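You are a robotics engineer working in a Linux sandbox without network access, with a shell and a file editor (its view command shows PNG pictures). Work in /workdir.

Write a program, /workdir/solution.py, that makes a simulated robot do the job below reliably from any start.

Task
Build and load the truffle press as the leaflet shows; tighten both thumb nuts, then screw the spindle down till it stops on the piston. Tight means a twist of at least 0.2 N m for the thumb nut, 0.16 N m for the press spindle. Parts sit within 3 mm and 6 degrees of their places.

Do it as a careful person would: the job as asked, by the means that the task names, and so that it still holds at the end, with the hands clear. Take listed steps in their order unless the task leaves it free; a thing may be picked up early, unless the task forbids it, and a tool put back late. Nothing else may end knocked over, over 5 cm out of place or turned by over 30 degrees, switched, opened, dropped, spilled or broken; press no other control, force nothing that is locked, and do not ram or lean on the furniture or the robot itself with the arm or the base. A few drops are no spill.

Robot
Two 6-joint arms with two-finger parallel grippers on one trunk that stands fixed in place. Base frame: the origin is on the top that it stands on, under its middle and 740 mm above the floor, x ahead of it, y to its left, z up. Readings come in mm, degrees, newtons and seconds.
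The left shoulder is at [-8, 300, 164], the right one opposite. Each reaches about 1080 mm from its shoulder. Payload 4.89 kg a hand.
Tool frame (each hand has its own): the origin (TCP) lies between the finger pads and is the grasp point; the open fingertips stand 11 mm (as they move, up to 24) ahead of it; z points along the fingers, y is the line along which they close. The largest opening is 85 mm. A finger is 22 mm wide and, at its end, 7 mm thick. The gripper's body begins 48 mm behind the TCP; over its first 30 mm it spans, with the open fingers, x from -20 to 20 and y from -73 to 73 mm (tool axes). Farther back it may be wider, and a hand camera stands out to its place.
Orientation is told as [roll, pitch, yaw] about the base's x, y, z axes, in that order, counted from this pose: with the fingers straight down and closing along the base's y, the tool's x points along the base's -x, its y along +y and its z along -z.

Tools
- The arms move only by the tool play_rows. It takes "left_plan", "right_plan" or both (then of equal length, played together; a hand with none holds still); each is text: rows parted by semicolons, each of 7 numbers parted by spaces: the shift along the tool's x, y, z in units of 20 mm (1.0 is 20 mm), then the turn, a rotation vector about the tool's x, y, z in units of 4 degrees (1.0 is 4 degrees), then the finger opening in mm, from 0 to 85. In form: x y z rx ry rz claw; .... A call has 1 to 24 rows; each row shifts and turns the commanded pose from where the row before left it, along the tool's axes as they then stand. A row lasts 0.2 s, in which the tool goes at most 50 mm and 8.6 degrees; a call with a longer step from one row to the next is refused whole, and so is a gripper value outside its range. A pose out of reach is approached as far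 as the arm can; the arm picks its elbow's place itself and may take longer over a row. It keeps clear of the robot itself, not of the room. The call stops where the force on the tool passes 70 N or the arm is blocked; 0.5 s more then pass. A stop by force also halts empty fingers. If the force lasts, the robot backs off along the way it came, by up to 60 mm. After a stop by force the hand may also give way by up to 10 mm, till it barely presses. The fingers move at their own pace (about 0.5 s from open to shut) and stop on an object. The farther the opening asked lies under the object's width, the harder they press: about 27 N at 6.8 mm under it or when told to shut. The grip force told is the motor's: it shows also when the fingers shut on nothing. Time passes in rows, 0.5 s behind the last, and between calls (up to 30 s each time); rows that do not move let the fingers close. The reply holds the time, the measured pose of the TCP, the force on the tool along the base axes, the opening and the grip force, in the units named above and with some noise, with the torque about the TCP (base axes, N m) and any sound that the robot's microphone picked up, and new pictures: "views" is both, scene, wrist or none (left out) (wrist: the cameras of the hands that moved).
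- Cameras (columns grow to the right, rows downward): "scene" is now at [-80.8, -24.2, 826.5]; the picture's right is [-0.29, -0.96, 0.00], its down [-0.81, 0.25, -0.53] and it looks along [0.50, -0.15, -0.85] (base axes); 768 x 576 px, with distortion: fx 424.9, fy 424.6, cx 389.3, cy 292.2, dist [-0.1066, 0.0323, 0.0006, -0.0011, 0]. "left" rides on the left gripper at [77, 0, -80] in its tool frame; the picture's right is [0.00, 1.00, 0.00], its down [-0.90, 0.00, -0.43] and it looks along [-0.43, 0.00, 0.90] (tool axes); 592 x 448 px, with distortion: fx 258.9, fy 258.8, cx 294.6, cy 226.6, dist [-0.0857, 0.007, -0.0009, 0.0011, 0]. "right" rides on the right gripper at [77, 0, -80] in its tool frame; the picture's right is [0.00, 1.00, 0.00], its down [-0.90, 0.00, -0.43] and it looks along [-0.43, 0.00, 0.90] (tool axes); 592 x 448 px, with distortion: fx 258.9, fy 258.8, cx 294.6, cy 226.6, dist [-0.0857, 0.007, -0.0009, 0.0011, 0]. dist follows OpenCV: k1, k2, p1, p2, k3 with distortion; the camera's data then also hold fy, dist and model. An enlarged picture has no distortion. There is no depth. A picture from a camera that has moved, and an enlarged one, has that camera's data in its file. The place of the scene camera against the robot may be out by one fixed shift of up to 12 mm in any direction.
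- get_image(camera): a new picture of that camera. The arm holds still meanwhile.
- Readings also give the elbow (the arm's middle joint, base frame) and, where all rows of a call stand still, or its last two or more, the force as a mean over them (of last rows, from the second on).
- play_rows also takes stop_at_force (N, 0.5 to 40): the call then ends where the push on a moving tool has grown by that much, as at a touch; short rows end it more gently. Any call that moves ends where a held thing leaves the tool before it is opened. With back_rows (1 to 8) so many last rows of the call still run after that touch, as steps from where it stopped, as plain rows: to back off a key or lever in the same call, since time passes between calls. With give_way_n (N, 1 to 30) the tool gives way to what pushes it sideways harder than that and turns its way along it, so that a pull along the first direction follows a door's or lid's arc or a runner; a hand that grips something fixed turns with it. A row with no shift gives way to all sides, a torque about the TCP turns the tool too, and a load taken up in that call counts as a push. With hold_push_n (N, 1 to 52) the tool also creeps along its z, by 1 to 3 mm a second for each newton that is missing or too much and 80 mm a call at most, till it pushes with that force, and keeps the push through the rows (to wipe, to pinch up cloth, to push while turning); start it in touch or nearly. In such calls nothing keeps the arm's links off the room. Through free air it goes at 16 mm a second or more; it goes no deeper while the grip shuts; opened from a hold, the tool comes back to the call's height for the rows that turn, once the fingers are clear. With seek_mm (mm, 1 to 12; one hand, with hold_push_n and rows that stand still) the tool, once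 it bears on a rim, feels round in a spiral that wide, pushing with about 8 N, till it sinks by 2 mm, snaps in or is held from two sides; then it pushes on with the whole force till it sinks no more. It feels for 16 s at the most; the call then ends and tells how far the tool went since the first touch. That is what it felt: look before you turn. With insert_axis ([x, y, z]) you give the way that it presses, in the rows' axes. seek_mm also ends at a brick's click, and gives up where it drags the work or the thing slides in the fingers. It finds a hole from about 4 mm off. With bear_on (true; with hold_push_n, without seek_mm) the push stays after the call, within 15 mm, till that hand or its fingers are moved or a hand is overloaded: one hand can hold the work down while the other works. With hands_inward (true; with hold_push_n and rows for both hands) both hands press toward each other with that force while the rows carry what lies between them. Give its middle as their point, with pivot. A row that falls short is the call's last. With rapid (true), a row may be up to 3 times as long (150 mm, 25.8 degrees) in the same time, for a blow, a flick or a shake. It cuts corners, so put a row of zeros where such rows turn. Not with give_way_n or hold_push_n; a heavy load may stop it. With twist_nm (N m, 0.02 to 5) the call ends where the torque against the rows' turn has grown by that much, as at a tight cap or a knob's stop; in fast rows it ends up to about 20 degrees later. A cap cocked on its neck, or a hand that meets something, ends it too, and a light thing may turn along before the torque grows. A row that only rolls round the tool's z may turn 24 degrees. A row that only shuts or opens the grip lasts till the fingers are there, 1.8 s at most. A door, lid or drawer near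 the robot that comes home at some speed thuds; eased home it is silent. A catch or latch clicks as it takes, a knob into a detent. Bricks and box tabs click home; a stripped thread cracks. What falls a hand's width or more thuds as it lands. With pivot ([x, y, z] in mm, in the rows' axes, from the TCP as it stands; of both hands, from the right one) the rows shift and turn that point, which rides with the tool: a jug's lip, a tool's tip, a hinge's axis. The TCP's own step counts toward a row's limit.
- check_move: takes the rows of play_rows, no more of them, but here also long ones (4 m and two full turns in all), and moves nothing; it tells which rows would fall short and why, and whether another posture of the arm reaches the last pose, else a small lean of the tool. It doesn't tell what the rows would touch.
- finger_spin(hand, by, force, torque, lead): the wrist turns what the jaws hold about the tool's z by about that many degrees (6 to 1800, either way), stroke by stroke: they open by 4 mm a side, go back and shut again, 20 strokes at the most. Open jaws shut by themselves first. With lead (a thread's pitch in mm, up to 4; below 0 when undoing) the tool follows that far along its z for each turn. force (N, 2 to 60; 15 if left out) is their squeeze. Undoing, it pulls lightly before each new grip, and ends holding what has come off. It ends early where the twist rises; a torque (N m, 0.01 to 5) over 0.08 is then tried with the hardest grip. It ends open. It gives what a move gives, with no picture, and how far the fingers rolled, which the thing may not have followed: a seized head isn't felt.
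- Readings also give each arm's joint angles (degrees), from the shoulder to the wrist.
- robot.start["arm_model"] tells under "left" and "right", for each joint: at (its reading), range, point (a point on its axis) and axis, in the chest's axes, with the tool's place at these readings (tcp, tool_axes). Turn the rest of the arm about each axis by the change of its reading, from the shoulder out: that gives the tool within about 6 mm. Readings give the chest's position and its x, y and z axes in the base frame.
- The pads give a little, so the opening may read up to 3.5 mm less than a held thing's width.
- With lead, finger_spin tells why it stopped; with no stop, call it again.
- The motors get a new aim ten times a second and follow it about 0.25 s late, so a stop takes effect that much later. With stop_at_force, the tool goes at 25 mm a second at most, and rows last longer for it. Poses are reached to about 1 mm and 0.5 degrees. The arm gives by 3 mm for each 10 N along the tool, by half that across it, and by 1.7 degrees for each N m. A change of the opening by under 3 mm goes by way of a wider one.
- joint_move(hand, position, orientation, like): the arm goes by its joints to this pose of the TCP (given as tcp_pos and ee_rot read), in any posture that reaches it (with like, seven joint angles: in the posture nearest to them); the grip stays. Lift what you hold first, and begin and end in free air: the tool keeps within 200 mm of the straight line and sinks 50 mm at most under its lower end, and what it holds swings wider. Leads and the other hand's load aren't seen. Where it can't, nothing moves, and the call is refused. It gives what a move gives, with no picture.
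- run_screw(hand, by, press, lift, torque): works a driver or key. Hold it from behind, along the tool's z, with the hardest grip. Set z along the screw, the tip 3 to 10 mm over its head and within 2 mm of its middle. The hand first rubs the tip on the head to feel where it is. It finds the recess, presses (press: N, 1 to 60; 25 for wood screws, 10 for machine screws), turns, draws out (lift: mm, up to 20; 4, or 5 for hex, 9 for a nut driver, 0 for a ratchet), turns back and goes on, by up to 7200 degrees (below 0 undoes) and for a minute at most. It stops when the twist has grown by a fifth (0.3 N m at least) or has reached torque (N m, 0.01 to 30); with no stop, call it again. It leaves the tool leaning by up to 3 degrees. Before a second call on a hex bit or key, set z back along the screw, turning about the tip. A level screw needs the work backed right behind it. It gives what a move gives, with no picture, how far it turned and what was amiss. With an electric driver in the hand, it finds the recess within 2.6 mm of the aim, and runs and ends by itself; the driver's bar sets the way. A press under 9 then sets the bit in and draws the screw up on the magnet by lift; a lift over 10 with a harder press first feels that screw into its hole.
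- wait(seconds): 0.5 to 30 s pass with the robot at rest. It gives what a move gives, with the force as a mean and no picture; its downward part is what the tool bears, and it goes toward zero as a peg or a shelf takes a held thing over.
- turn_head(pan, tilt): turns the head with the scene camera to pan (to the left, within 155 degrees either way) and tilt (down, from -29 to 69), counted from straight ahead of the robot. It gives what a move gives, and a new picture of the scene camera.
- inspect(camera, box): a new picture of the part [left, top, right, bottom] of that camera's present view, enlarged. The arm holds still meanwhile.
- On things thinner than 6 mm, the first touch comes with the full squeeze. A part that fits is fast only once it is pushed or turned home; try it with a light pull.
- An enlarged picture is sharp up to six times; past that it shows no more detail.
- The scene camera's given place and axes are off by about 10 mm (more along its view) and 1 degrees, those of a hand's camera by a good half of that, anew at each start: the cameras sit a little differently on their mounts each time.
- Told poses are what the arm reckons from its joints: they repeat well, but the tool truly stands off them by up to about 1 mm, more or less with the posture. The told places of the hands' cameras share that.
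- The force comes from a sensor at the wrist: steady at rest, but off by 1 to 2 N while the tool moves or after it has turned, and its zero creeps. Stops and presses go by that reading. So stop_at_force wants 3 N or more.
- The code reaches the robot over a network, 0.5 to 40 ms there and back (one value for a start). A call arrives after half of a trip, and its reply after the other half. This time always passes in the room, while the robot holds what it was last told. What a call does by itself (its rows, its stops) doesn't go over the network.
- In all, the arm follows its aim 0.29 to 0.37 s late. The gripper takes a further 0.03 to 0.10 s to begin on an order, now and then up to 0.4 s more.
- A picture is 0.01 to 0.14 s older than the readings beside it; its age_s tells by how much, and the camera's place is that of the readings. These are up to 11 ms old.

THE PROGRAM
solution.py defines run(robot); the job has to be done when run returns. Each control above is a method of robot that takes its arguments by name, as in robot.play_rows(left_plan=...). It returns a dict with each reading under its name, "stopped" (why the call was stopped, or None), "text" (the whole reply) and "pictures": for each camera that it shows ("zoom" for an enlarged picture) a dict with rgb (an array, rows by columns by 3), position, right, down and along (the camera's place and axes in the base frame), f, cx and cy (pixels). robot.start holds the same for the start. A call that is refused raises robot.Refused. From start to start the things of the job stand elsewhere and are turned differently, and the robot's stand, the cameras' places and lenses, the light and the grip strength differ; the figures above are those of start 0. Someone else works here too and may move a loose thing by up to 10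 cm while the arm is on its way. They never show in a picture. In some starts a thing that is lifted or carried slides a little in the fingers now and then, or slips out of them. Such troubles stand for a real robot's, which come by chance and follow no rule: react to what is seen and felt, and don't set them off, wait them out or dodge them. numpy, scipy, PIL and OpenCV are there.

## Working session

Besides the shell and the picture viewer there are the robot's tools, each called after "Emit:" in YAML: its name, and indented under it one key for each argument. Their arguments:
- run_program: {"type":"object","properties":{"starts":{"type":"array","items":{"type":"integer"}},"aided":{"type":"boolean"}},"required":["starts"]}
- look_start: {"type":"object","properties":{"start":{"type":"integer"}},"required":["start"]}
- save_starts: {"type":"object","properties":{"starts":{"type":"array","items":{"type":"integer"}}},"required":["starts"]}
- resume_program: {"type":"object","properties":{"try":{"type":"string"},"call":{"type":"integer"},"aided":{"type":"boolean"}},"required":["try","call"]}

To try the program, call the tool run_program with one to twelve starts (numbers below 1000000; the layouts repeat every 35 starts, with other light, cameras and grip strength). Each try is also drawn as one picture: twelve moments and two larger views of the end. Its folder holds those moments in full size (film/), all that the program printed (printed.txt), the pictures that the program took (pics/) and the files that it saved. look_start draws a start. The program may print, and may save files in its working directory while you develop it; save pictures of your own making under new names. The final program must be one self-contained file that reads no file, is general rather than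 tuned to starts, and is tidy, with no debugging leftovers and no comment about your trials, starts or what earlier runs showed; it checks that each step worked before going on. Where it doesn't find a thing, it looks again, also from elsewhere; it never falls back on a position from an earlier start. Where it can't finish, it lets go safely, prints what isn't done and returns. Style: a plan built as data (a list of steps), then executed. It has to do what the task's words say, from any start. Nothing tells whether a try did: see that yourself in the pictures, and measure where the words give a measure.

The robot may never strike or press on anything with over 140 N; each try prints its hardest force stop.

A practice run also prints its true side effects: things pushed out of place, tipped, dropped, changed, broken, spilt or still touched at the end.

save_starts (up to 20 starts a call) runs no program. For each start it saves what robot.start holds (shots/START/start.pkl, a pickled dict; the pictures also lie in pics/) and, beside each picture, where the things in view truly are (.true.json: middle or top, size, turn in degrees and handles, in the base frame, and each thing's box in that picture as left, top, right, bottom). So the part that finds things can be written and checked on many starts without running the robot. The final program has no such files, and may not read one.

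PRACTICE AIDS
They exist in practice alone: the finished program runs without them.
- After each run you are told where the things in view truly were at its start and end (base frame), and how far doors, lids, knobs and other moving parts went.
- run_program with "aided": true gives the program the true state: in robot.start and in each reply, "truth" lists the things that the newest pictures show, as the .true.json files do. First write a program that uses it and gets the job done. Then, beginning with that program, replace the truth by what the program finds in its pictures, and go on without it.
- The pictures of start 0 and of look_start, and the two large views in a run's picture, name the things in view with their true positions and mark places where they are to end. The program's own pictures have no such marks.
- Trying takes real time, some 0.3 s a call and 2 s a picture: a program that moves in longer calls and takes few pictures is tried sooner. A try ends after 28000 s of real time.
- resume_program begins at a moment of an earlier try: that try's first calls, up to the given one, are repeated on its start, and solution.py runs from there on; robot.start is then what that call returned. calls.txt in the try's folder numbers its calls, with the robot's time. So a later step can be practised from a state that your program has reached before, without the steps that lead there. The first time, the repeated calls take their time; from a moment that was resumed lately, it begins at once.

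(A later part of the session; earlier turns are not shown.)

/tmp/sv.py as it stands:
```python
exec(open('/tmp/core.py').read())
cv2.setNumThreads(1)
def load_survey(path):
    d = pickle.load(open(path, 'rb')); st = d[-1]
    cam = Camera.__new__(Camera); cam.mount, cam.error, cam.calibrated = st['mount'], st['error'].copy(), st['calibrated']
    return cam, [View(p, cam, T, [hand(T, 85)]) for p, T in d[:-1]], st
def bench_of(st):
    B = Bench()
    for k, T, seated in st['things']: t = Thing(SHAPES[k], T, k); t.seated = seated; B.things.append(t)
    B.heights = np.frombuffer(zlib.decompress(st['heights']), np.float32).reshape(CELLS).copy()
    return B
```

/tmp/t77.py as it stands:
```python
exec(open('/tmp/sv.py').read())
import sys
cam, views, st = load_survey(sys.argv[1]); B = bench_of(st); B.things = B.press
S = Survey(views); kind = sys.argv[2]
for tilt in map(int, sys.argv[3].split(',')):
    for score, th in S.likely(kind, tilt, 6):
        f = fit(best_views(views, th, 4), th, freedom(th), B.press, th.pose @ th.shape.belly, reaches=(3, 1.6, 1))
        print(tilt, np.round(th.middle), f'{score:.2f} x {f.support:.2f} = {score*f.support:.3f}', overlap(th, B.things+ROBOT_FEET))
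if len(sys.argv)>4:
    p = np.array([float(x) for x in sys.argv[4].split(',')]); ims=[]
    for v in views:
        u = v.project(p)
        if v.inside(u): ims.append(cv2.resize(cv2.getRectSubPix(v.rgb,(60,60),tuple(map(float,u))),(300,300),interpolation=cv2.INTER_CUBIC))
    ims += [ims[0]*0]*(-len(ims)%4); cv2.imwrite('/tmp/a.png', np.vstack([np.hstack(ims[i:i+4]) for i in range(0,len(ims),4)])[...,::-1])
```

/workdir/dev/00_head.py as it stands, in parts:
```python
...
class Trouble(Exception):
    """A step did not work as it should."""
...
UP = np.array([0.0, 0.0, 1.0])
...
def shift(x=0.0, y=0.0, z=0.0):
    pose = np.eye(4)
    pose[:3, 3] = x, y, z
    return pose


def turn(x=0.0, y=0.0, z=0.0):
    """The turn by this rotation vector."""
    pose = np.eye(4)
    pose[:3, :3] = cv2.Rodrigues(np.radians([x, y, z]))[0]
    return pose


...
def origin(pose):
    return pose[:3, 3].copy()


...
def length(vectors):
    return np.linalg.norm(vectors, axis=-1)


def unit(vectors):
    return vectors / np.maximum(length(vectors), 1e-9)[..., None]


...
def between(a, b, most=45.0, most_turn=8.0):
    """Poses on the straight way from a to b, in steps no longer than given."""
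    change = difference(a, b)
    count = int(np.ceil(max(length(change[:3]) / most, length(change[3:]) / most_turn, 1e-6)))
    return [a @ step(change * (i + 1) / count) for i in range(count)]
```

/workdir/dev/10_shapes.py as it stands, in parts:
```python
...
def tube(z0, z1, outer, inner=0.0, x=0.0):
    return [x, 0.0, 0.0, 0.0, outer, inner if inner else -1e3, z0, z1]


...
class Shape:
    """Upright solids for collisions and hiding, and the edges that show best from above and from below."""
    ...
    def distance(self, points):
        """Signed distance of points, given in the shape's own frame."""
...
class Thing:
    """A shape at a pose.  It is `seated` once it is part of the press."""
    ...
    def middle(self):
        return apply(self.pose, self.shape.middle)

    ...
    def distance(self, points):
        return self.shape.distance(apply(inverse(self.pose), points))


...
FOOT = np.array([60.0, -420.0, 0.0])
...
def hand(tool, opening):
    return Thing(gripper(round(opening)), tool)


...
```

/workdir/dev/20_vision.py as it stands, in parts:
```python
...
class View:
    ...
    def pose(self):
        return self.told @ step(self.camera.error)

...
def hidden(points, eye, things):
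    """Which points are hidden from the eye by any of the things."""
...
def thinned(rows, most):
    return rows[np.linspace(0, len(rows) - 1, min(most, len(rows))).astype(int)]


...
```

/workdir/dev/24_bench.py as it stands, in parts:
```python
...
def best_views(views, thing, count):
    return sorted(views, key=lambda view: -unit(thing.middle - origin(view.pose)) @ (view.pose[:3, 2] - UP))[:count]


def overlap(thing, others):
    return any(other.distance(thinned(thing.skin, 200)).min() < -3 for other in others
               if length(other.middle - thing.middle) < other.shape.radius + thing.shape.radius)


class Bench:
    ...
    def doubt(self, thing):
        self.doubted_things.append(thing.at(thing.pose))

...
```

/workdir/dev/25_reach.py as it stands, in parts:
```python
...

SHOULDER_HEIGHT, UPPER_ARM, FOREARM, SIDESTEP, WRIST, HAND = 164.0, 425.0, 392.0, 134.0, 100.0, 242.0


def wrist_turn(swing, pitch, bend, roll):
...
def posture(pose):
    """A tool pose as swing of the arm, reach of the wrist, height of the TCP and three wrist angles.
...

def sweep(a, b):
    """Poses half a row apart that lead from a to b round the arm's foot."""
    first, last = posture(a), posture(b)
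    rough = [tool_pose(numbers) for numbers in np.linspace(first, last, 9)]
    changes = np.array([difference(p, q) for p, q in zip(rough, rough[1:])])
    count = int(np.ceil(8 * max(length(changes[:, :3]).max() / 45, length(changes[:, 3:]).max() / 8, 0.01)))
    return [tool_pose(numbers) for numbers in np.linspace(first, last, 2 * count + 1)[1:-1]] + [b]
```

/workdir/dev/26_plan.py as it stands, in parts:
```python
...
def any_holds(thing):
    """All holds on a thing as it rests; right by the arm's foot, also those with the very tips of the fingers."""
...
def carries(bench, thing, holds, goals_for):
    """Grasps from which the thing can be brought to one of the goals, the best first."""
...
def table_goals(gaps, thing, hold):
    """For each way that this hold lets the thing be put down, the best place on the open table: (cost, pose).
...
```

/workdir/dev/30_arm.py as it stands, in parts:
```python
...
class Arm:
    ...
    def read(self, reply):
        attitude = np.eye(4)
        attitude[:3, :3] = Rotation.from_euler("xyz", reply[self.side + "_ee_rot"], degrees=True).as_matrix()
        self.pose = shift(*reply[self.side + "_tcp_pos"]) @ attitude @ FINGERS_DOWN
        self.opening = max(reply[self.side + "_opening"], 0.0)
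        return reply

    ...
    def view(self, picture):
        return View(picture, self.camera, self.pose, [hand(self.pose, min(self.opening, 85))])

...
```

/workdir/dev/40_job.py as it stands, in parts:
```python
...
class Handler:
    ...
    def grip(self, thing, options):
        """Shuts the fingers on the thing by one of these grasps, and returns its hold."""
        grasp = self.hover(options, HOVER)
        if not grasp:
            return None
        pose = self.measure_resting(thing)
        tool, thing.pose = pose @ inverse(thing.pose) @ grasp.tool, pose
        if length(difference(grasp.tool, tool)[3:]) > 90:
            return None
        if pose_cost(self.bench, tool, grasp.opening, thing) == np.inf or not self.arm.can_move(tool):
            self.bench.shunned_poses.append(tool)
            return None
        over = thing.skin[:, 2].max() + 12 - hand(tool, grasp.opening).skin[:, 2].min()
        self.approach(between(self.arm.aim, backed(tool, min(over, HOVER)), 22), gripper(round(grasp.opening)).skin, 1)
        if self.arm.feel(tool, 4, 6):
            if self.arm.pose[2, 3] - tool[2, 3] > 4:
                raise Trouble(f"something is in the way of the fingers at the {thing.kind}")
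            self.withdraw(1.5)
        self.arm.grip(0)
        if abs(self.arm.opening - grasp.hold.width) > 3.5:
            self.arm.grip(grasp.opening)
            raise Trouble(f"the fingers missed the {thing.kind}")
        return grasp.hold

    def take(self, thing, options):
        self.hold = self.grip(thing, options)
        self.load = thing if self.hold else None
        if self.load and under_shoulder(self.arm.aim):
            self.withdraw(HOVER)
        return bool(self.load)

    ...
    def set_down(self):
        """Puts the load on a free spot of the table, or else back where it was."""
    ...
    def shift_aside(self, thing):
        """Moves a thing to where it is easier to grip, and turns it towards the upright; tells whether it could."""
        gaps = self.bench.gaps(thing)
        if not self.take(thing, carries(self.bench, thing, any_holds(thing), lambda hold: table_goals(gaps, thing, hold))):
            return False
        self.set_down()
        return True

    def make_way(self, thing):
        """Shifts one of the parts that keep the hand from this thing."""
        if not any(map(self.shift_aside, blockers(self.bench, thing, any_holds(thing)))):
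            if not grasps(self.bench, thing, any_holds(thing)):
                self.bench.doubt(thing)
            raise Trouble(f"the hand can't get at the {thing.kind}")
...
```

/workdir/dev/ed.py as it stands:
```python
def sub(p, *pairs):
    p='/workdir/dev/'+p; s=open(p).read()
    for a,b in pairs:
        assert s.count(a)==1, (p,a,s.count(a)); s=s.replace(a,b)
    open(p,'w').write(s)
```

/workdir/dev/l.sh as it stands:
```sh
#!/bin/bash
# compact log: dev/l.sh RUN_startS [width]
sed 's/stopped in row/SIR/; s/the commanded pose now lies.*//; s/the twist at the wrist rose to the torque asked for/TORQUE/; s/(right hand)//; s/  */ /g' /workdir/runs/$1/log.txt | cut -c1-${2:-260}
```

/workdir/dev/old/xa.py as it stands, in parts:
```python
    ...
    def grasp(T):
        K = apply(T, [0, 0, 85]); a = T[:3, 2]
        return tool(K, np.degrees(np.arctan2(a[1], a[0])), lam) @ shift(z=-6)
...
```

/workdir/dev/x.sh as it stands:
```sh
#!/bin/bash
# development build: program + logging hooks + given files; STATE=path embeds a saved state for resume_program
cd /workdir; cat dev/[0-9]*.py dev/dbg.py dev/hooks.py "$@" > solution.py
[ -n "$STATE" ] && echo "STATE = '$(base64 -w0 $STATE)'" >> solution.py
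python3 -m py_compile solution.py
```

View /tmp/a.png

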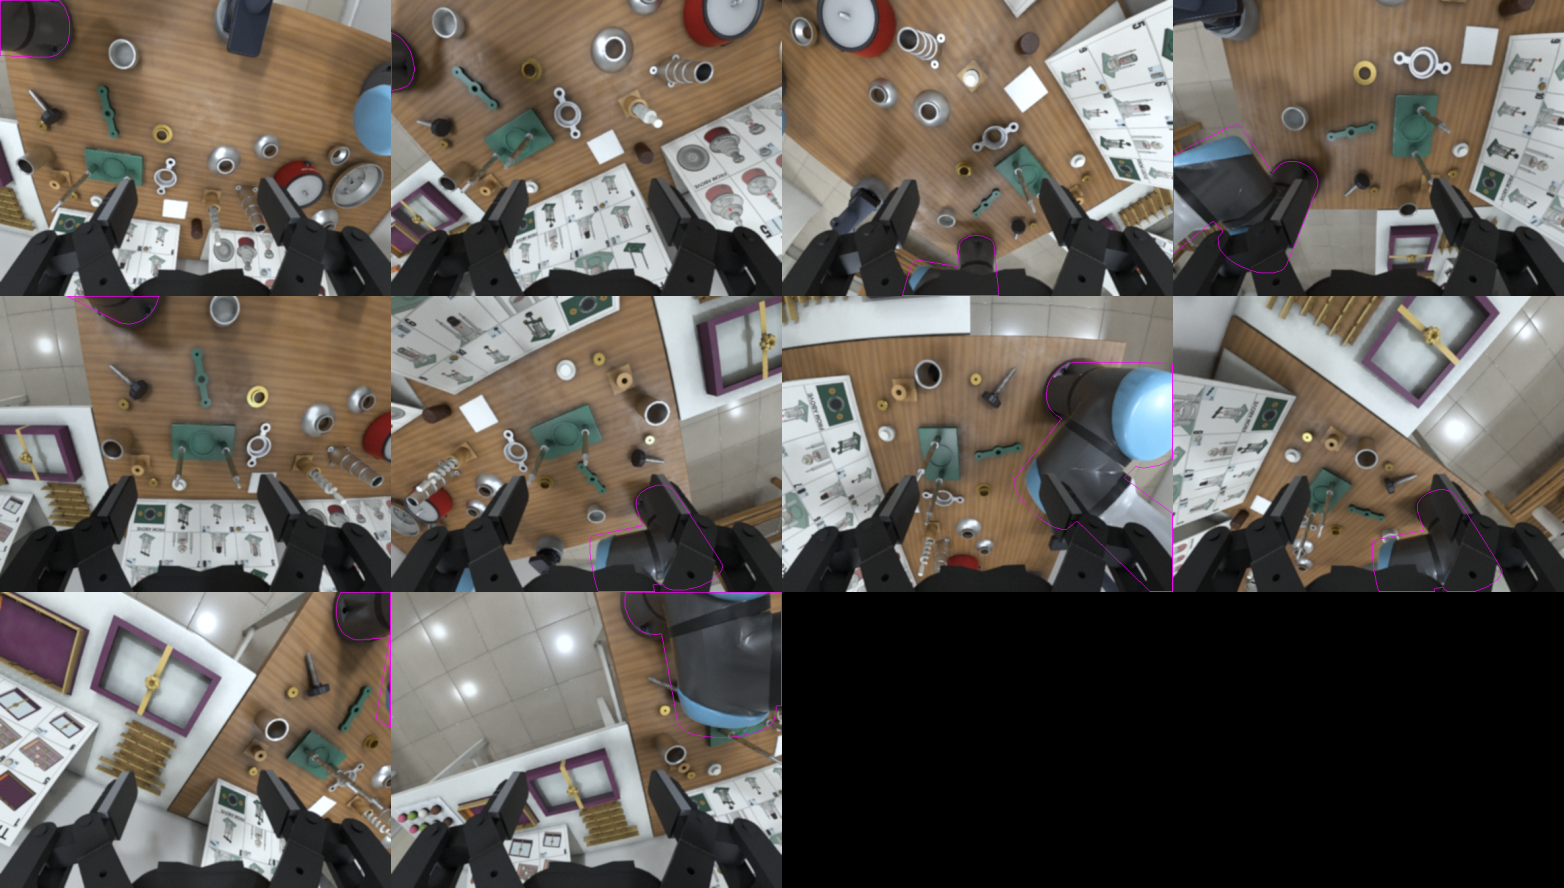

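```bash
cd /workdir; cat > /tmp/ed6.py <<'E'
exec(open('/workdir/dev/ed.py').read())
sub('25_reach.py',
('''def sweep(a, b):''','''def shoulder(pose):
    """The arm's turret and the housing across it, as they stand for a tool pose."""
    swung = shift(*FOOT) @ turn(z=posture(pose)[0])
    return [Thing(TURRET, swung), Thing(HOUSING, swung @ shift(z=SHOULDER_HEIGHT) @ turn(x=-90))]


def sweep(a, b):'''),
('''134.0, 100.0, 242.0
''','''134.0, 100.0, 242.0
TURRET, HOUSING = Shape([tube(0, 232, 63)]), Shape([tube(0, 207, 63)])
'''))
sub('30_arm.py', ('''[hand(self.pose, min(self.opening, 85))])''','''[hand(self.pose, min(self.opening, 85)), *shoulder(self.pose)])'''))
sub('24_bench.py',
('''    return sorted(views, key=lambda view: -unit(thing.middle - origin(view.pose)) @ (view.pose[:3, 2] - UP))[:count]
''','''    """Those views that look at the thing most squarely and from above, with nothing of the arm in between."""
    def awkward(view):
        eye = origin(view.pose)
        return hidden(thing.middle[None], eye, view.in_the_way)[0] - unit(thing.middle - eye) @ (view.pose[:3, 2] - UP)
    return sorted(views, key=awkward)[:count]
'''),
('''    return any(other.distance(thinned(thing.skin, 200)).min() < -3 for other in others
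               if length(other.middle - thing.middle) < other.shape.radius + thing.shape.radius)
''','''    apart = [(length(other.middle - thing.middle), other) for other in others]
    return any(far < 15 or other.distance(thinned(thing.skin, 200)).min() < -3
               for far, other in apart if far < other.shape.radius + thing.shape.radius)
'''))
sub('40_job.py', ('''            self.arm.grip(grasp.opening)
            raise Trouble(f"the fingers missed''','''            self.arm.grip(grasp.opening)
            self.bench.doubt(thing)
            raise Trouble(f"the fingers missed'''))
E
python3 /tmp/ed6.py; sed -i 's/\[hand(T, 85)\]/[hand(T, 85), *shoulder(T)]/' /tmp/sv.py;  python3 /tmp/t77.py runs/035_start22/survey079.pkl cup 0,180 | sed -n '1,3p;7,9p'; dev/l.sh 035_start85 260 | awk '/second thumb nut tight/{f=1} f' | grep -v '] [0-9.]* play_r[0-9]* *\[[-0-9. ]* 3[23][0-9]\.[0-9]\]' | cut -c1-230 | head -60
```

```text
0 [ 102. -226.   13.] 0.60 x 0.46 = 0.275 False
0 [ 394. -106.   13.] 0.47 x 0.34 = 0.157 False
0 [ 526. -318.   13.] 0.44 x 0.20 = 0.087 False
180 [ 104. -226.   13.] 0.68 x 0.44 = 0.303 False
180 [ 394. -110.   13.] 0.55 x 0.37 = 0.206 False
180 [326.  44.  13.] 0.43 x 0.33 = 0.140 False
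== [403] t=1033.5 Done: second thumb nut tight
 [405] 1041.7 play_r23 [503.5 -366.1 101.5] [1.0 23.3 -3.9] F[-5.8 -3.9 4.2] M[0.49 -1.02 -0.21] o34.0 g0.1 
 FIT[407] spindle s0.61 d[ 1.53 19.79 -5.38 14.78 -1.45 -0. ] at [ 557.35 -372.03 19.44 88.49 0.18 -95.89] 
== [407] t=1041.7 Trouble: the hand can't get at the spindle
 [409] 1048.5 play_r10 [503.7 -366.0 176.2] [1.0 23.3 -3.9] F[-5.4 -3.2 3.1] M[0.41 -0.9 -0.18] o34.0 g0.1 
 SURVEY[441] 10 views 11s cam [ 1.28 -5.09 12.71 -0.02 0.4 0.66] frame [ 367 -342 95]; stand [ 410 -474 20]; spindle [ 506 -367 16] t79
 [443] 1110.9 play_r23 [506.9 -367.2 103.6] [0.0 17.8 -5.0] F[-5.5 -4.1 3.5] M[0.56 -0.91 -0.14] o34.4 g0.2 
 FIT[445] spindle s0.66 d[ 0.86 10.79 -2.63 8.97 -0.82 -0. ] at [ 557.22 -372.09 17.2 88.24 0.12 -95.81] 
== [445] t=1110.9 Trouble: the hand can't get at the spindle
 [447] 1117.6 play_r10 [506.9 -367.5 178.2] [0.0 17.8 -5.0] F[-5.8 -4.1 2.8] M[0.54 -0.92 -0.17] o34.4 g0.1 
 SURVEY[479] 10 views 9s cam [ 1.28 -5.09 12.71 -0.02 0.4 0.66] frame [ 368 -342 95]; stand [ 410 -474 20]; spindle [ 506 -367 16] t80
 [481] 1176.2 play_r23 [507.4 -367.2 103.4] [0.1 17.4 -5.0] F[-5.9 -3.7 3.9] M[0.51 -0.99 -0.14] o33.7 g0.1 
 FIT[483] spindle s0.64 d[ 0.5 11.17 -2.85 8.74 -0.55 0. ] at [ 557.51 -371.91 17.99 88.36 0.11 -95.72] 
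== [483] t=1176.2 Trouble: the hand can't get at the spindle
 [485] 1182.3 play_r10 [507.1 -367.1 178.0] [0.1 17.4 -5.0] F[-6.0 -4.0 3.1] M[0.53 -0.95 -0.17] o33.7 g0.0 
 SURVEY[517] 10 views 9s cam [ 1.28 -5.09 12.71 -0.02 0.4 0.66] frame [ 368 -341 95]; stand [ 410 -475 20]; spindle [ 506 -367 16] t80
 [519] 1240.3 play_r23 [506.0 -367.2 103.3] [0.3 17.4 -5.2] F[-6.1 -3.9 3.1] M[0.52 -0.96 -0.14] o33.7 g0.1 
 FIT[521] spindle s0.65 d[ 0.08 11.32 -2.39 8.57 -0.43 -0. ] at [ 557.24 -371.96 18.48 88.37 0.07 -95.87] 
== [521] t=1240.3 Trouble: the hand can't get at the spindle
 [523] 1246.8 play_r10 [506.4 -367.3 178.0] [0.3 17.4 -5.2] F[-6.1 -3.8 2.3] M[0.51 -0.93 -0.17] o33.7 g0.0 
 SURVEY[555] 10 views 10s cam [ 1.28 -5.09 12.71 -0.02 0.4 0.66] frame [ 368 -342 95]; stand [ 410 -474 20]; spindle [ 506 -371 16] t80
 [558] 1308.7 play_r11 [468.8 -370.7 105.5] [0.1 -17.3 179.9] F[-11.9 -8.8 5.4] M[1.18 -1.83 -0.24] o69.1 g0.0 
 FIT[560] spindle s0.63 d[ 2.88 14.84 -1.4 8.78 -5.76 -0. ] at [ 556.29 -373.55 21.66 88.63 -0.62 -95.92] 
 [562] 1314.1 play_r4 [469.2 -370.7 228.9] [0.1 -17.2 179.8] F[-12.3 -9.9 5.7] M[1.34 -1.91 -0.31] o69.1 g0.1 
 [563] 1319.6 play_r24 [505.5 -368.0 199.2] [-0.9 18.3 -6.2] F[-6.0 -4.4 3.8] M[0.59 -0.99 -0.15] o34.4 g0.1 
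 [564] 1321.5 play_r6 [505.3 -367.9 108.7] [-0.9 18.2 -6.3] F[-6.2 -4.0 3.8] M[0.56 -1.02 -0.15] o34.4 g0.0 
 FIT[566] spindle s0.63 d[-1.61 -2.01 -1. -0.16 -0.09 -0. ] at [ 557.4 -372.07 19.61 88.46 -0.62 -96.01] 
 [568] 1325.4 play_r3 [506.3 -366.5 82.7] [-0.8 18.7 -6.2] F[-5.8 -4.3 3.5] M[0.57 -0.95 -0.15] o34.4 g0.1 
 [569] 1328.9 play_r14 {'stop_at_force': 6} [505.5 -366.8 32.3] [-0.8 18.7 -6.2] F[-0.1 0.1 0.5] M[-0.02 -0.04 -0.01] o34.4 g0.0 
 [570] 1330.2 play_r2 [505.6 -366.9 32.4] [-0.8 18.7 -6.2] F[0.2 0.1 0.7] M[-0.05 0.0 0.01] o10.8 g22.9 
 [572] 1334.5 play_r16 [308.0 -170.5 103.7] [0.2 30.1 10.0] F[1.8 1.0 -1.5] M[-0.11 0.22 0.02] o10.8 g22.5 
 [573] 1338.0 play_r14 {'stop_at_force': 8} [307.9 -170.7 43.6] [0.2 30.1 10.0] F[-0.1 0.0 -0.6] M[0.0 -0.06 0.02] o10.8 g22.7 
 [574] 1340.5 play_r11 {'stop_at_force': 4} [308.3 -170.6 26.6] [0.2 30.1 10.0] F[-1.0 0.0 0.3] M[-0.02 -0.07 0.0] o10.8 g22.6 SIR 10 : TOUCH; 
 [575] 1341.8 play_r2 [308.3 -170.7 26.5] [0.2 30.1 10.0] F[-0.6 0.3 -0.2] M[-0.02 -0.06 0.02] o22.0 g0.0 
 [576] 1343.9 play_r7 [308.3 -170.2 71.4] [0.2 30.1 10.0] F[-0.3 -0.5 -0.9] M[0.06 0.02 -0.07] o22.3 g0.1 
 SURVEY[608] 10 views 10s cam [ 1.28 -5.09 12.71 -0.02 0.4 0.66] frame [ 368 -342 95]; stand [ 410 -475 20]; spindle [ 310 -169 16] t78
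 [611] 1407.0 play_r14 [272.9 -176.7 106.9] [0.1 1.5 -169.1] F[5.7 5.1 -5.2] M[-0.74 0.8 -0.08] o69.1 g0.0 
 FIT[613] spindle s0.59 d[ 2.72 -3.88 0.97 -1.81 -1.71 -0. ] at [ 354.26 -162.88 3.28 76.59 -0.52 -80.34] 
 [615] 1410.8 play_r3 [272.4 -176.7 76.9] [0.5 -0.5 -170.5] F[5.7 4.9 -4.9] M[-0.73 0.82 -0.07] o69.1 g0.0 
 [616] 1414.1 play_r13 {'stop_at_force': 6} [272.2 -176.9 31.0] [0.6 -0.5 -170.5] F[0.0 0.2 0.9] M[-0.03 0.0 0.0] o69.1 g0.1 
 [617] 1416.1 play_r2 [272.2 -177.0 31.2] [0.5 -0.5 -170.5] F[-0.2 0.7 0.8] M[-0.11 -0.02 0.0] o46.1 g22.7 
 [619] 1422.1 play_r24 [268.4 -262.7 294.9] [7.2 30.0 79.8] F[-2.0 -1.3 1.3] M[0.34 -0.33 0.13] o46.1 g22.4 
 [620] 1427.7 play_r24 [349.6 -334.0 294.9] [-48.1 -63.7 -49.6] F[-10.1 -8.8 0.9] M[0.58 -0.44 1.28] o46.1 g22.9 
 [621] 1430.0 play_r8 [369.2 -334.1 295.5] [0.0 -77.2 -98.0] F[-11.2 -8.9 1.4] M[0.57 -0.35 1.52] o46.1 g22.8 
 FIT[622] spindle inhand s0.63 d[-0.66 0.52 -0.88 1.4 1.55 -0. ] at [ 368.38 -339.02 207.88 1.34 0.33 -9.36] 
 FIT[623] crossbar s0.79 d[0.61 0.18 0. 0. 0. 0.19] at [ 368.42 -341.89 166. 0. 0. 2.15] 
 [624] 1432.0 play_r2 [369.2 -334.3 294.0] [1.5 -78.4 -99.5] F[-11.6 -9.4 1.0] M[0.51 -0.32 1.56] o46.1 g22.8 
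 [625] 1433.9 play_r6 {'stop_at_force': 10} [369.3 -335.3 271.1] [1.5 -78.4 -99.5] F[0.7 -0.5 -0.7] M[0.06 0.0 -0.08] o46.1 g22.6 
 [626] 1435.4 play_r4 [369.3 -334.5 271.3] [1.5 -78.4 -99.4] F[0.9 0.4 -0.9] M[0.01 0.02 -0.1] o46.1 g22.7 
 [627] 1437.7 play_r10 {'stop_at_force': 8} [369.1 -335.3 261.3] [1.3 -78.4 -99.3] F[-2.2 -3.2 1.3] M[0.11 -0.02 0.08] o45.5 g22.4 SIR 9 : TOUCH; 
 [628] 1439.4 play_r2 [369.1 -335.4 261.3] [1.3 -78.3 -99.3] F[-0.2 -0.4 0.1] M[0.02 -0.02 0.04] o58.0 g0.0 
 [629] 1441.5 play_r7 [368.9 -333.7 306.1] [0.8 -78.7 -98.8] F[-0.4 0.1 0.1] M[0.01 -0.02 0.05] o58.0 g0.1 
 FIT[630] spindle s0.75 d[ 0.53 -0.35 0.36 -0.07 -0.18 -0. ] at [ 368.96 -342.22 173.36 -0.07 -0.18 2.15] 
== [630] t=1441.5 Done: spindle in the crossbar
 [632] 1443.4 play_r2 [369.1 -333.8 347.9] [0.8 -78.6 -98.8] F[-0.6 -0.6 -0.5] M[-0.04 -0.02 0.06] o58.0 g0.1 
 [633] 1448.9 play_r24 [368.4 -340.4 348.2] [-0.5 -0.1 2.2] F[3.5 3.5 1.8] M[-0.47 0.46 -0.11] o68.8 g0.1 
 [634] 1450.0 play_r2 [368.4 -340.4 348.2] [-0.5 -0.1 2.2] F[3.3 3.7 2.0] M[-0.51 0.42 -0.11] o68.8 g0.1 
 FIT[636] spindle s0.47 d[ 0. 0.38 0. 0. 0. -0. ] at [ 368.41 -341.51 173. 0. 0. 2.15] 
 [638] 1451.8 play_r4 [369.2 -340.8 296.1] [0.0 -0.1 2.2] F[3.2 4.3 1.9] M[-0.59 0.41 -0.1] o68.8 g0.0 
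 [639] 1453.9 play_r7 {'stop_at_force': 6} [368.6 -340.9 272.9] [0.0 -0.1 2.2] F[1.0 0.3 0.8] M[-0.04 0.15 0.02] o68.8 g0.0 
```

```bash
cd /workdir; cat > /tmp/ed7.py <<'E'
exec(open('/workdir/dev/ed.py').read())
sub('40_job.py',
('''        """Moves a thing to where it is easier to grip, and turns it towards the upright; tells whether it could."""
        gaps = self.bench.gaps(thing)
        if not self.take(thing, carries(self.bench, thing, any_holds(thing), lambda hold: table_goals(gaps, thing, hold))):
            return False
        self.set_down()
        return True
''','''        """Moves a thing to where it is easier to grip, and turns it towards the upright; tells whether it could.

        The close look may rule out the first choice of grasp, so it chooses once more after that.
        """
        gaps = self.bench.gaps(thing)
        for _ in range(2):
            options = carries(self.bench, thing, any_holds(thing), lambda hold: table_goals(gaps, thing, hold))
            if self.take(thing, options):
                self.set_down()
                return True
        return False
'''))
E
python3 /tmp/ed7.py; for a in "035_start23 77" "035_start23 333" "035_start85 229"; do set -- $a; dev/l.sh $1 200 | grep -B9 -A14 "^== \[$2\]" | grep -v '] [0-9.]* play_r[0-9]* *\[[-0-9. ]* 3[23][0-9]\.[0-9]\]' | sed 's/M\[[-0-9. ]*\]//'; echo; done
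```

```text
 [68] 135.3 play_r7 [389.6 -453.6 94.4] [0.0 0.3 120.1] F[-0.3 -0.5 -0.6]  o65.9 g0.1 
 FIT[69] cup s0.92 d[-0.07 -0.46 1.26 0.2 0.06 -0. ] at [ 390.11 -454.72 17.26 0.2 0.06 90.09] 
== [69] t=135.3 Done: catch cup in the ring
 [71] 137.8 play_r2 [389.8 -453.8 159.1] [-0.1 0.4 120.1] F[-0.2 -0.3 -0.2]  o65.9 g0.0 
 [72] 141.2 play_r14 [361.6 -299.5 98.3] [-0.2 0.0 58.5] F[-1.6 0.5 -1.6]  o83.8 g0.1 
 FIT[74] holder s0.93 d[ 0.1 0.47 0. 0. 0. -0.05] at [ 361.74 -298.4 0. 0. 0. 18.51] 
 FIT[74] holder s0.54 d[-0.05 -0.48 0. 0. 0. -1.05] at [ 361.59 -298.44 18. 180. 0. 19.6 ] 
 [76] 143.7 play_r4 [361.4 -298.5 43.0] [-0.1 0.0 58.5] F[-1.5 -0.1 -1.7]  o83.8 g0.1 
 [77] 145.4 play_r6 {'stop_at_force': 6} [361.5 -298.4 29.1] [0.0 0.1 58.5] F[0.7 0.0 2.6]  o84.5 g0.2 SIR 6 : TOUCH; 
== [77] t=145.4 Trouble: something is in the way of the fingers at the holder
 [79] 148.1 play_r10 [360.9 -298.4 103.4] [-0.2 0.0 58.5] F[0.0 0.1 -0.3]  o83.8 g0.0 
 SURVEY[110] 10 views 13s cam [ 4.28 -0.35 8.72 0.28 0.48 -0.07] frame [ 390 -455 95]; piston [ 289 -648 12]; stand [ 461 -625 20]; die [ 274 -565 8]; holder [ 296 -263 9]; crossbar [ 530 -566 7]; nut
 [112] 209.3 play_r18 [295.6 -262.6 97.1] [0.0 -0.2 65.7] F[0.1 0.0 0.1]  o83.8 g0.0 

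 [325] 718.9 play_r4 {'stop_at_force': 10} [390.6 -404.5 219.0] [-0.5 0.0 -100.4] F[-0.3 0.2 -0.7]  o28.2 g37.6 
 [326] 720.4 play_r4 [391.4 -405.0 219.6] [0.0 -0.2 -100.4] F[0.1 -0.3 -0.6]  o28.2 g37.6 
 [327] 721.8 play_r4 [391.0 -404.6 218.6] [-0.5 0.0 -100.4] F[-0.1 -0.5 -0.4]  o28.2 g38.0 
 [328] 723.5 play_r8 {'stop_at_force': 8} [391.0 -404.1 214.3] [-0.5 0.1 -100.4] F[0.0 0.1 -0.5]  o28.2 g37.5 SIR 6 : TOUCH; 
 [329] 737.1 play_r2 {'hold_push_n': 10 'seek_mm': 2.5 'insert_axis': [-0.0 0.01 1.0]} [395.1 -399.7 212.2] [2.5 -2.3 -100.2] F[0.8 0.0 1.1]  o28.2 g37.9 the right tool went since the
 [330] 738.6 play_r5 {'stop_at_force': 8} [395.1 -399.7 212.2] [2.5 -2.3 -100.2] F[0.0 0.0 0.9]  o28.2 g38.0 SIR 5 : TOUCH; 
 [331] 739.8 play_r2 [395.1 -399.7 212.2] [2.5 -2.3 -100.2] F[-0.4 -0.2 0.0]  o38.1 g0.1 
 [332] 741.9 play_r7 [395.1 -399.7 256.8] [2.5 -2.3 -100.2] F[0.0 0.2 0.2]  o38.1 g0.0 
 FIT[333] nut s0.79 d[ 3.08 -4.74 0.53 -0.05 0.46 0. ] at [ 395.96 -400.81 185.93 -0.05 0.46 89.43] 
== [333] t=741.9 Trouble: the nut does not sit right
 SURVEY[366] 10 views 12s cam [ 4.28 -0.35 8.72 0.28 0.48 -0.07] frame [ 394 -452 95]; stand [ 461 -625 20]; spindle [ 133 -629 13] t80

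 FIT[220] piston s0.88 d[ 0.49 0.38 0.5 -0.12 -0.68 -0. ] at [ 369.61 -340.7 134.5 -0.12 -0.68 2.13] 
== [220] t=420.9 Done: piston on the roll
 [222] 436.4 play_r24 [397.5 -546.3 100.5] [0.0 -0.1 -146.9] F[-6.1 -4.9 3.6]  o52.4 g0.0 
 [223] 437.7 play_r3 [397.6 -546.4 100.7] [0.0 -0.1 -146.8] F[-6.5 -5.0 3.7]  o52.4 g0.0 
 FIT[225] crossbar s0.80 d[-0.14 -0.79 0. 0. 0. -0.12] at [ 397.67 -547.7 0. 0. 0. 3.11] 
 FIT[225] crossbar s0.62 d[-0.09 0.8 0. 0. -0. 0.16] at [ 397.72 -547.72 14. 180. 0. 3.07] 
 [227] 439.3 play_r2 [397.5 -547.2 82.3] [0.0 -0.1 -146.8] F[-7.1 -5.1 3.5]  o52.4 g0.0 
 [228] 441.8 play_r9 {'stop_at_force': 6} [397.8 -547.7 46.3] [0.0 -0.1 -146.8] F[0.4 0.3 0.0]  o52.4 g0.1 
 [229] 443.5 play_r7 {'stop_at_force': 6} [397.9 -547.9 34.4] [0.0 -0.1 -146.8] F[0.1 -0.1 1.3]  o52.4 g0.3 SIR 6 : TOUCH; 
== [229] t=443.5 Trouble: something is in the way of the fingers at the crossbar
 [231] 446.2 play_r10 [397.9 -547.9 109.6] [0.0 -0.1 -146.8] F[-0.3 -0.4 -0.6]  o52.4 g0.0 
 SURVEY[263] 10 views 10s cam [ 1.28 -5.09 12.71 -0.02 0.4 0.66] frame [ 368 -341 95]; stand [ 410 -474 20]; crossbar [ 371 -532 7]; nut [ 207 -280 8]; nut [ 186 -444 8]; spindle [ 501 -366 15] t74
```

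```bash
cd /workdir; dev/x.sh
```

```text
(no output)
```

Emit:
run_program:
  starts: [25,26,27,28,29,57]
  aided: false

```text
start 25: the program ran to its end; ended at 1480 s after 571 calls; force stops 0; side effects: none; picture: runs/036_start25/film.png
truly, at the start (base frame, mm): press frame middle [390.0, -455.0, 95.0], turned -90.0 degrees; catch cup middle [171.0, -539.0, 13.0], turned -157.0 degrees; die holder middle [218.0, -427.0, 9.0], turned 172.0 degrees; brass die middle [297.0, -592.0, 8.0], turned -86.0 degrees; press barrel middle [424.0, -304.0, 40.0], turned -41.0 degrees; chilled paste roll middle [276.0, -308.0, 29.0], turned -60.0 degrees; press piston middle [215.0, -633.0, 12.0], turned 166.0 degrees; press crossbar middle [520.0, -474.0, 7.0], turned 151.0 degrees; thumb nut middle [200.0, -348.0, 8.0], turned 71.0 degrees; thumb nut middle [353.0, -662.0, 8.0], turned -148.0 degrees; press spindle middle [460.0, -723.0, 16.0], turned -118.0 degrees; fountain auger middle [450.0, -165.0, 88.0], turned -90.0 degrees; fountain tower middle [428.0, -65.0, 70.0], turned -90.0 degrees; auger holder middle [450.0, -165.0, 30.0], turned -90.0 degrees; fountain base middle [353.0, 70.0, 41.0], turned -90.0 degrees; leaflet middle [689.0, 70.0, 133.0], turned -90.0 degrees
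truly, at the end (base frame, mm): press frame middle [389.0, -455.0, 95.0], turned -89.0 degrees; catch cup middle [388.0, -455.0, 29.0], turned 91.0 degrees; die holder middle [389.0, -455.0, 65.0], turned 90.0 degrees; press barrel middle [389.0, -454.0, 104.0], turned 39.0 degrees; chilled paste roll middle [389.0, -455.0, 105.0], turned 35.0 degrees; press piston middle [389.0, -454.0, 146.0], turned -105.0 degrees; press crossbar middle [389.0, -455.0, 173.0], turned -90.0 degrees; thumb nut middle [388.0, -403.0, 188.0], turned -179.0 degrees; thumb nut middle [389.0, -507.0, 188.0], turned -83.0 degrees; press spindle middle [389.0, -455.0, 205.0], turned 28.0 degrees; spindle holder middle [460.0, -625.0, 20.0], turned -90.0 degrees; fountain auger middle [450.0, -165.0, 88.0], turned -90.0 degrees; leaflet middle [694.0, -455.0, 133.0], turned -90.0 degrees
[86] Trouble: something is under the holder
[152] Trouble: the fingers missed the die
[296] Trouble: what the hand held has slipped out
cpu 213 steps 16

start 26: the program ran to its end; ended at 1034 s after 367 calls; force stops 0; side effects: none; picture: runs/036_start26/film.png
truly, at the start (base frame, mm): press frame middle [397.0, -281.0, 95.0], turned 93.0 degrees; catch cup middle [378.0, -110.0, 13.0], turned 133.0 degrees; die holder middle [117.0, -135.0, 9.0], turned -91.0 degrees; brass die middle [208.0, -90.0, 8.0], turned -87.0 degrees; press barrel middle [288.0, -270.0, 40.0], turned -162.0 degrees; chilled paste roll middle [461.0, -125.0, 29.0], turned 16.0 degrees; press piston middle [298.0, -466.0, 12.0], turned -143.0 degrees; press crossbar middle [531.0, -263.0, 7.0], turned 94.0 degrees; thumb nut middle [263.0, -203.0, 8.0], turned -124.0 degrees; thumb nut middle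 [298.0, -146.0, 8.0], turned -130.0 degrees; press spindle middle [162.0, -289.0, 16.0], turned -170.0 degrees; fountain auger middle [450.0, 35.0, 88.0], turned -90.0 degrees; auger holder middle [450.0, 35.0, 30.0], turned -90.0 degrees; small white board middle [523.0, -70.0, 2.0], turned -90.0 degrees; fountain tower middle [428.0, 135.0, 70.0], turned -90.0 degrees; spindle holder middle [460.0, -425.0, 20.0], turned -90.0 degrees
truly, at the end (base frame, mm): press frame middle [396.0, -281.0, 95.0], turned 93.0 degrees; catch cup middle [396.0, -280.0, 29.0], turned -103.0 degrees; die holder middle [397.0, -281.0, 65.0], turned -87.0 degrees; press barrel middle [397.0, -280.0, 104.0], turned -71.0 degrees; chilled paste roll middle [396.0, -281.0, 105.0], turned 105.0 degrees; press piston middle [397.0, -280.0, 146.0], turned 1.0 degrees; press crossbar middle [396.0, -281.0, 173.0], turned 93.0 degrees; thumb nut middle [399.0, -333.0, 188.0], turned -88.0 degrees; thumb nut middle [393.0, -229.0, 188.0], turned 95.0 degrees; press spindle middle [396.0, -281.0, 205.0], turned 110.0 degrees; fountain base middle [353.0, 270.0, 41.0], turned -90.0 degrees; fountain tower middle [428.0, 135.0, 70.0], turned -90.0 degrees; leaflet middle [689.0, 270.0, 133.0], turned -90.0 degrees; spindle holder middle [460.0, -425.0, 20.0], turned -90.0 degrees; small fountain tier middle [265.0, 150.0, 13.0], turned -90.0 degrees; leaflet middle [702.0, -270.0, 133.0], turned -90.0 degrees
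[204] Trouble: what the hand held has slipped out
cpu 135 steps 16

start 27: the program ran to its end; ended at 1323 s after 648 calls; force stops 0; side effects: none; picture: runs/036_start27/film.png
truly, at the start (base frame, mm): press frame middle [390.0, -455.0, 95.0], turned -90.0 degrees; catch cup middle [318.0, -626.0, 13.0], turned -163.0 degrees; die holder middle [504.0, -386.0, 9.0], turned -95.0 degrees; brass die middle [291.0, -304.0, 8.0], turned 18.0 degrees; press barrel middle [495.0, -512.0, 40.0], turned -35.0 degrees; chilled paste roll middle [546.0, -182.0, 29.0], turned -161.0 degrees; press piston middle [285.0, -472.0, 12.0], turned 87.0 degrees; press crossbar middle [79.0, -586.0, 7.0], turned 44.0 degrees; thumb nut middle [191.0, -384.0, 8.0], turned 180.0 degrees; thumb nut middle [257.0, -535.0, 8.0], turned -89.0 degrees; press spindle middle [204.0, -689.0, 16.0], turned 72.0 degrees; fountain auger middle [450.0, -165.0, 88.0], turned -90.0 degrees; leaflet middle [689.0, 70.0, 133.0], turned -90.0 degrees; fountain tower middle [428.0, -65.0, 70.0], turned -90.0 degrees; spindle holder middle [460.0, -625.0, 20.0], turned -90.0 degrees; auger holder middle [450.0, -165.0, 30.0], turned -90.0 degrees
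truly, at the end (base frame, mm): press frame middle [390.0, -455.0, 95.0], turned -90.0 degrees; catch cup middle [390.0, -455.0, 29.0], turned -43.0 degrees; die holder middle [391.0, -455.0, 65.0], turned -90.0 degrees; brass die middle [391.0, -454.0, 68.0], turned 137.0 degrees; press barrel middle [390.0, -454.0, 104.0], turned 25.0 degrees; chilled paste roll middle [392.0, -453.0, 105.0], turned -79.0 degrees; press piston middle [390.0, -453.0, 146.0], turned -71.0 degrees; press crossbar middle [79.0, -586.0, 7.0], turned 44.0 degrees; thumb nut middle [191.0, -384.0, 8.0], turned 180.0 degrees; thumb nut middle [257.0, -535.0, 8.0], turned -89.0 degrees; press spindle middle [204.0, -689.0, 16.0], turned 72.0 degrees; spindle holder middle [460.0, -625.0, 20.0], turned -90.0 degrees; leaflet middle [690.0, -487.0, 133.0], turned -94.0 degrees; fountain auger middle [450.0, -165.0, 88.0], turned -90.0 degrees
[179] Trouble: the hand can't get at the crossbar
[213] Trouble: the hand can't get at the crossbar
[244] Trouble: the hand can't get at the crossbar
[300] Trouble: the crossbar is not to be seen
[357] Trouble: the crossbar is not to be seen
[414] Trouble: the crossbar is not to be seen
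[472] Trouble: the crossbar is not to be seen
[529] Trouble: the crossbar is not to be seen
[587] Trouble: the crossbar is not to be seen
[645] Trouble: the crossbar is not to be seen
[645] Giving up, as the crossbar is not to be seen. Not done: crossbar on the posts; first thumb nut on its stud; first thumb nut tight; second thumb nut on its stud; second thumb nut tight; spindle in the crossbar; spindle down on the piston
cpu 464 steps 9

start 28: the program ran to its end; ended at 1356 s after 528 calls; force stops 0; side effects: none; picture: runs/036_start28/film.png
truly, at the start (base frame, mm): press frame middle [352.0, -683.0, 95.0], turned 102.0 degrees; catch cup middle [189.0, -440.0, 13.0], turned -3.0 degrees; die holder middle [386.0, -298.0, 9.0], turned 20.0 degrees; brass die middle [226.0, -250.0, 8.0], turned -157.0 degrees; press barrel middle [532.0, -403.0, 40.0], turned -148.0 degrees; chilled paste roll middle [202.0, -368.0, 29.0], turned 120.0 degrees; press piston middle [266.0, -545.0, 12.0], turned -133.0 degrees; press crossbar middle [392.0, -449.0, 7.0], turned 92.0 degrees; thumb nut middle [533.0, -632.0, 8.0], turned -37.0 degrees; thumb nut middle [319.0, -389.0, 8.0], turned 124.0 degrees; press spindle middle [232.0, -656.0, 16.0], turned -35.0 degrees; fountain auger middle [450.0, -165.0, 88.0], turned -90.0 degrees; leaflet middle [689.0, 70.0, 133.0], turned -90.0 degrees; fountain tower middle [428.0, -65.0, 70.0], turned -90.0 degrees; auger holder middle [450.0, -165.0, 30.0], turned -90.0 degrees; gift box lid middle [430.0, -935.0, 30.0], turned -90.0 degrees
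truly, at the end (base frame, mm): press frame middle [353.0, -682.0, 95.0], turned 102.0 degrees; die holder middle [352.0, -682.0, 65.0], turned 102.0 degrees; press barrel middle [352.0, -681.0, 104.0], turned -45.0 degrees; press piston middle [352.0, -681.0, 146.0], turned 97.0 degrees; press crossbar middle [352.0, -682.0, 173.0], turned -78.0 degrees; thumb nut middle [363.0, -733.0, 188.0], turned -162.0 degrees; thumb nut middle [342.0, -631.0, 188.0], turned -134.0 degrees; press spindle middle [352.0, -682.0, 205.0], turned -58.0 degrees; spindle holder middle [460.0, -625.0, 20.0], turned -90.0 degrees
[264] Trouble: what the hand held has slipped out
[308] Trouble: the fingers missed the nut
cpu 180 steps 16

start 29: the program ran to its end; ended at 1176 s after 421 calls; force stops 0; side effects: none; picture: runs/036_start29/film.png
truly, at the start (base frame, mm): press frame middle [390.0, -455.0, 95.0], turned -90.0 degrees; catch cup middle [264.0, -468.0, 13.0], turned -117.0 degrees; die holder middle [209.0, -330.0, 9.0], turned 45.0 degrees; brass die middle [193.0, -162.0, 8.0], turned -26.0 degrees; press barrel middle [521.0, -403.0, 40.0], turned -88.0 degrees; chilled paste roll middle [517.0, -502.0, 29.0], turned -6.0 degrees; press piston middle [433.0, -306.0, 12.0], turned -117.0 degrees; press crossbar middle [308.0, -679.0, 7.0], turned -50.0 degrees; thumb nut middle [230.0, -575.0, 8.0], turned -76.0 degrees; thumb nut middle [66.0, -619.0, 8.0], turned 37.0 degrees; press spindle middle [482.0, -663.0, 16.0], turned -8.0 degrees; fountain auger middle [450.0, -165.0, 88.0], turned -90.0 degrees; fountain tower middle [428.0, -65.0, 70.0], turned -90.0 degrees; fountain base middle [353.0, 70.0, 41.0], turned -90.0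 degrees; auger holder middle [450.0, -165.0, 30.0], turned -90.0 degrees; medium fountain tier middle [325.0, -155.0, 15.0], turned -90.0 degrees
truly, at the end (base frame, mm): press frame middle [389.0, -454.0, 95.0], turned -90.0 degrees; catch cup middle [389.0, -454.0, 29.0], turned -169.0 degrees; die holder middle [389.0, -455.0, 65.0], turned -89.0 degrees; brass die middle [388.0, -454.0, 68.0], turned 94.0 degrees; press barrel middle [389.0, -455.0, 104.0], turned -16.0 degrees; chilled paste roll middle [390.0, -454.0, 105.0], turned 10.0 degrees; press piston middle [389.0, -455.0, 146.0], turned -37.0 degrees; press crossbar middle [389.0, -455.0, 173.0], turned -90.0 degrees; thumb nut middle [389.0, -506.0, 188.0], turned -32.0 degrees; thumb nut middle [389.0, -402.0, 188.0], turned -90.0 degrees; press spindle middle [389.0, -455.0, 205.0], turned 109.0 degrees; fountain auger middle [450.0, -165.0, 88.0], turned -90.0 degrees; leaflet middle [691.0, -463.0, 133.0], turned -89.0 degrees; spindle holder middle [526.0, -615.0, 20.0], turned -114.0 degrees
[162] Trouble: what the hand held has slipped out
cpu 153 steps 16

start 57: the program ran to its end; ended at 1035 s after 358 calls; force stops 0; side effects: none; picture: runs/036_start57/film.png
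truly, at the start (base frame, mm): press frame middle [390.0, -255.0, 95.0], turned -90.0 degrees; catch cup middle [102.0, -226.0, 13.0], turned -155.0 degrees; die holder middle [396.0, -107.0, 9.0], turned -10.0 degrees; brass die middle [271.0, -129.0, 8.0], turned 19.0 degrees; press barrel middle [381.0, -461.0, 40.0], turned -146.0 degrees; chilled paste roll middle [570.0, 10.0, 29.0], turned -67.0 degrees; press piston middle [526.0, -318.0, 12.0], turned 42.0 degrees; press crossbar middle [236.0, -265.0, 7.0], turned -167.0 degrees; thumb nut middle [293.0, -447.0, 8.0], turned 63.0 degrees; thumb nut middle [519.0, -393.0, 8.0], turned 84.0 degrees; press spindle middle [236.0, -433.0, 16.0], turned -95.0 degrees; spindle holder middle [460.0, -425.0, 20.0], turned -90.0 degrees; fountain auger middle [450.0, 35.0, 88.0], turned -90.0 degrees; auger holder middle [450.0, 35.0, 30.0], turned -90.0 degrees; fountain tower middle [428.0, 135.0, 70.0], turned -90.0 degrees; medium fountain tier middle [325.0, 45.0, 15.0], turned -90.0 degrees
truly, at the end (base frame, mm): press frame middle [389.0, -254.0, 95.0], turned -90.0 degrees; catch cup middle [389.0, -253.0, 29.0], turned -35.0 degrees; die holder middle [389.0, -254.0, 65.0], turned -89.0 degrees; brass die middle [389.0, -254.0, 68.0], turned 139.0 degrees; press barrel middle [389.0, -254.0, 104.0], turned -55.0 degrees; chilled paste roll middle [391.0, -254.0, 105.0], turned 26.0 degrees; press piston middle [389.0, -254.0, 146.0], turned 91.0 degrees; press crossbar middle [390.0, -254.0, 173.0], turned 90.0 degrees; thumb nut middle [388.0, -202.0, 188.0], turned -152.0 degrees; thumb nut middle [389.0, -306.0, 188.0], turned 75.0 degrees; press spindle middle [390.0, -254.0, 205.0], turned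 -98.0 degrees; fountain base middle [353.0, 270.0, 41.0], turned -90.0 degrees; fountain tower middle [428.0, 135.0, 70.0], turned -90.0 degrees; leaflet middle [689.0, 270.0, 133.0], turned -90.0 degrees; spindle holder middle [460.0, -425.0, 20.0], turned -90.0 degrees; small fountain tier middle [265.0, 150.0, 13.0], turned -90.0 degrees
cpu 131 steps 16
```

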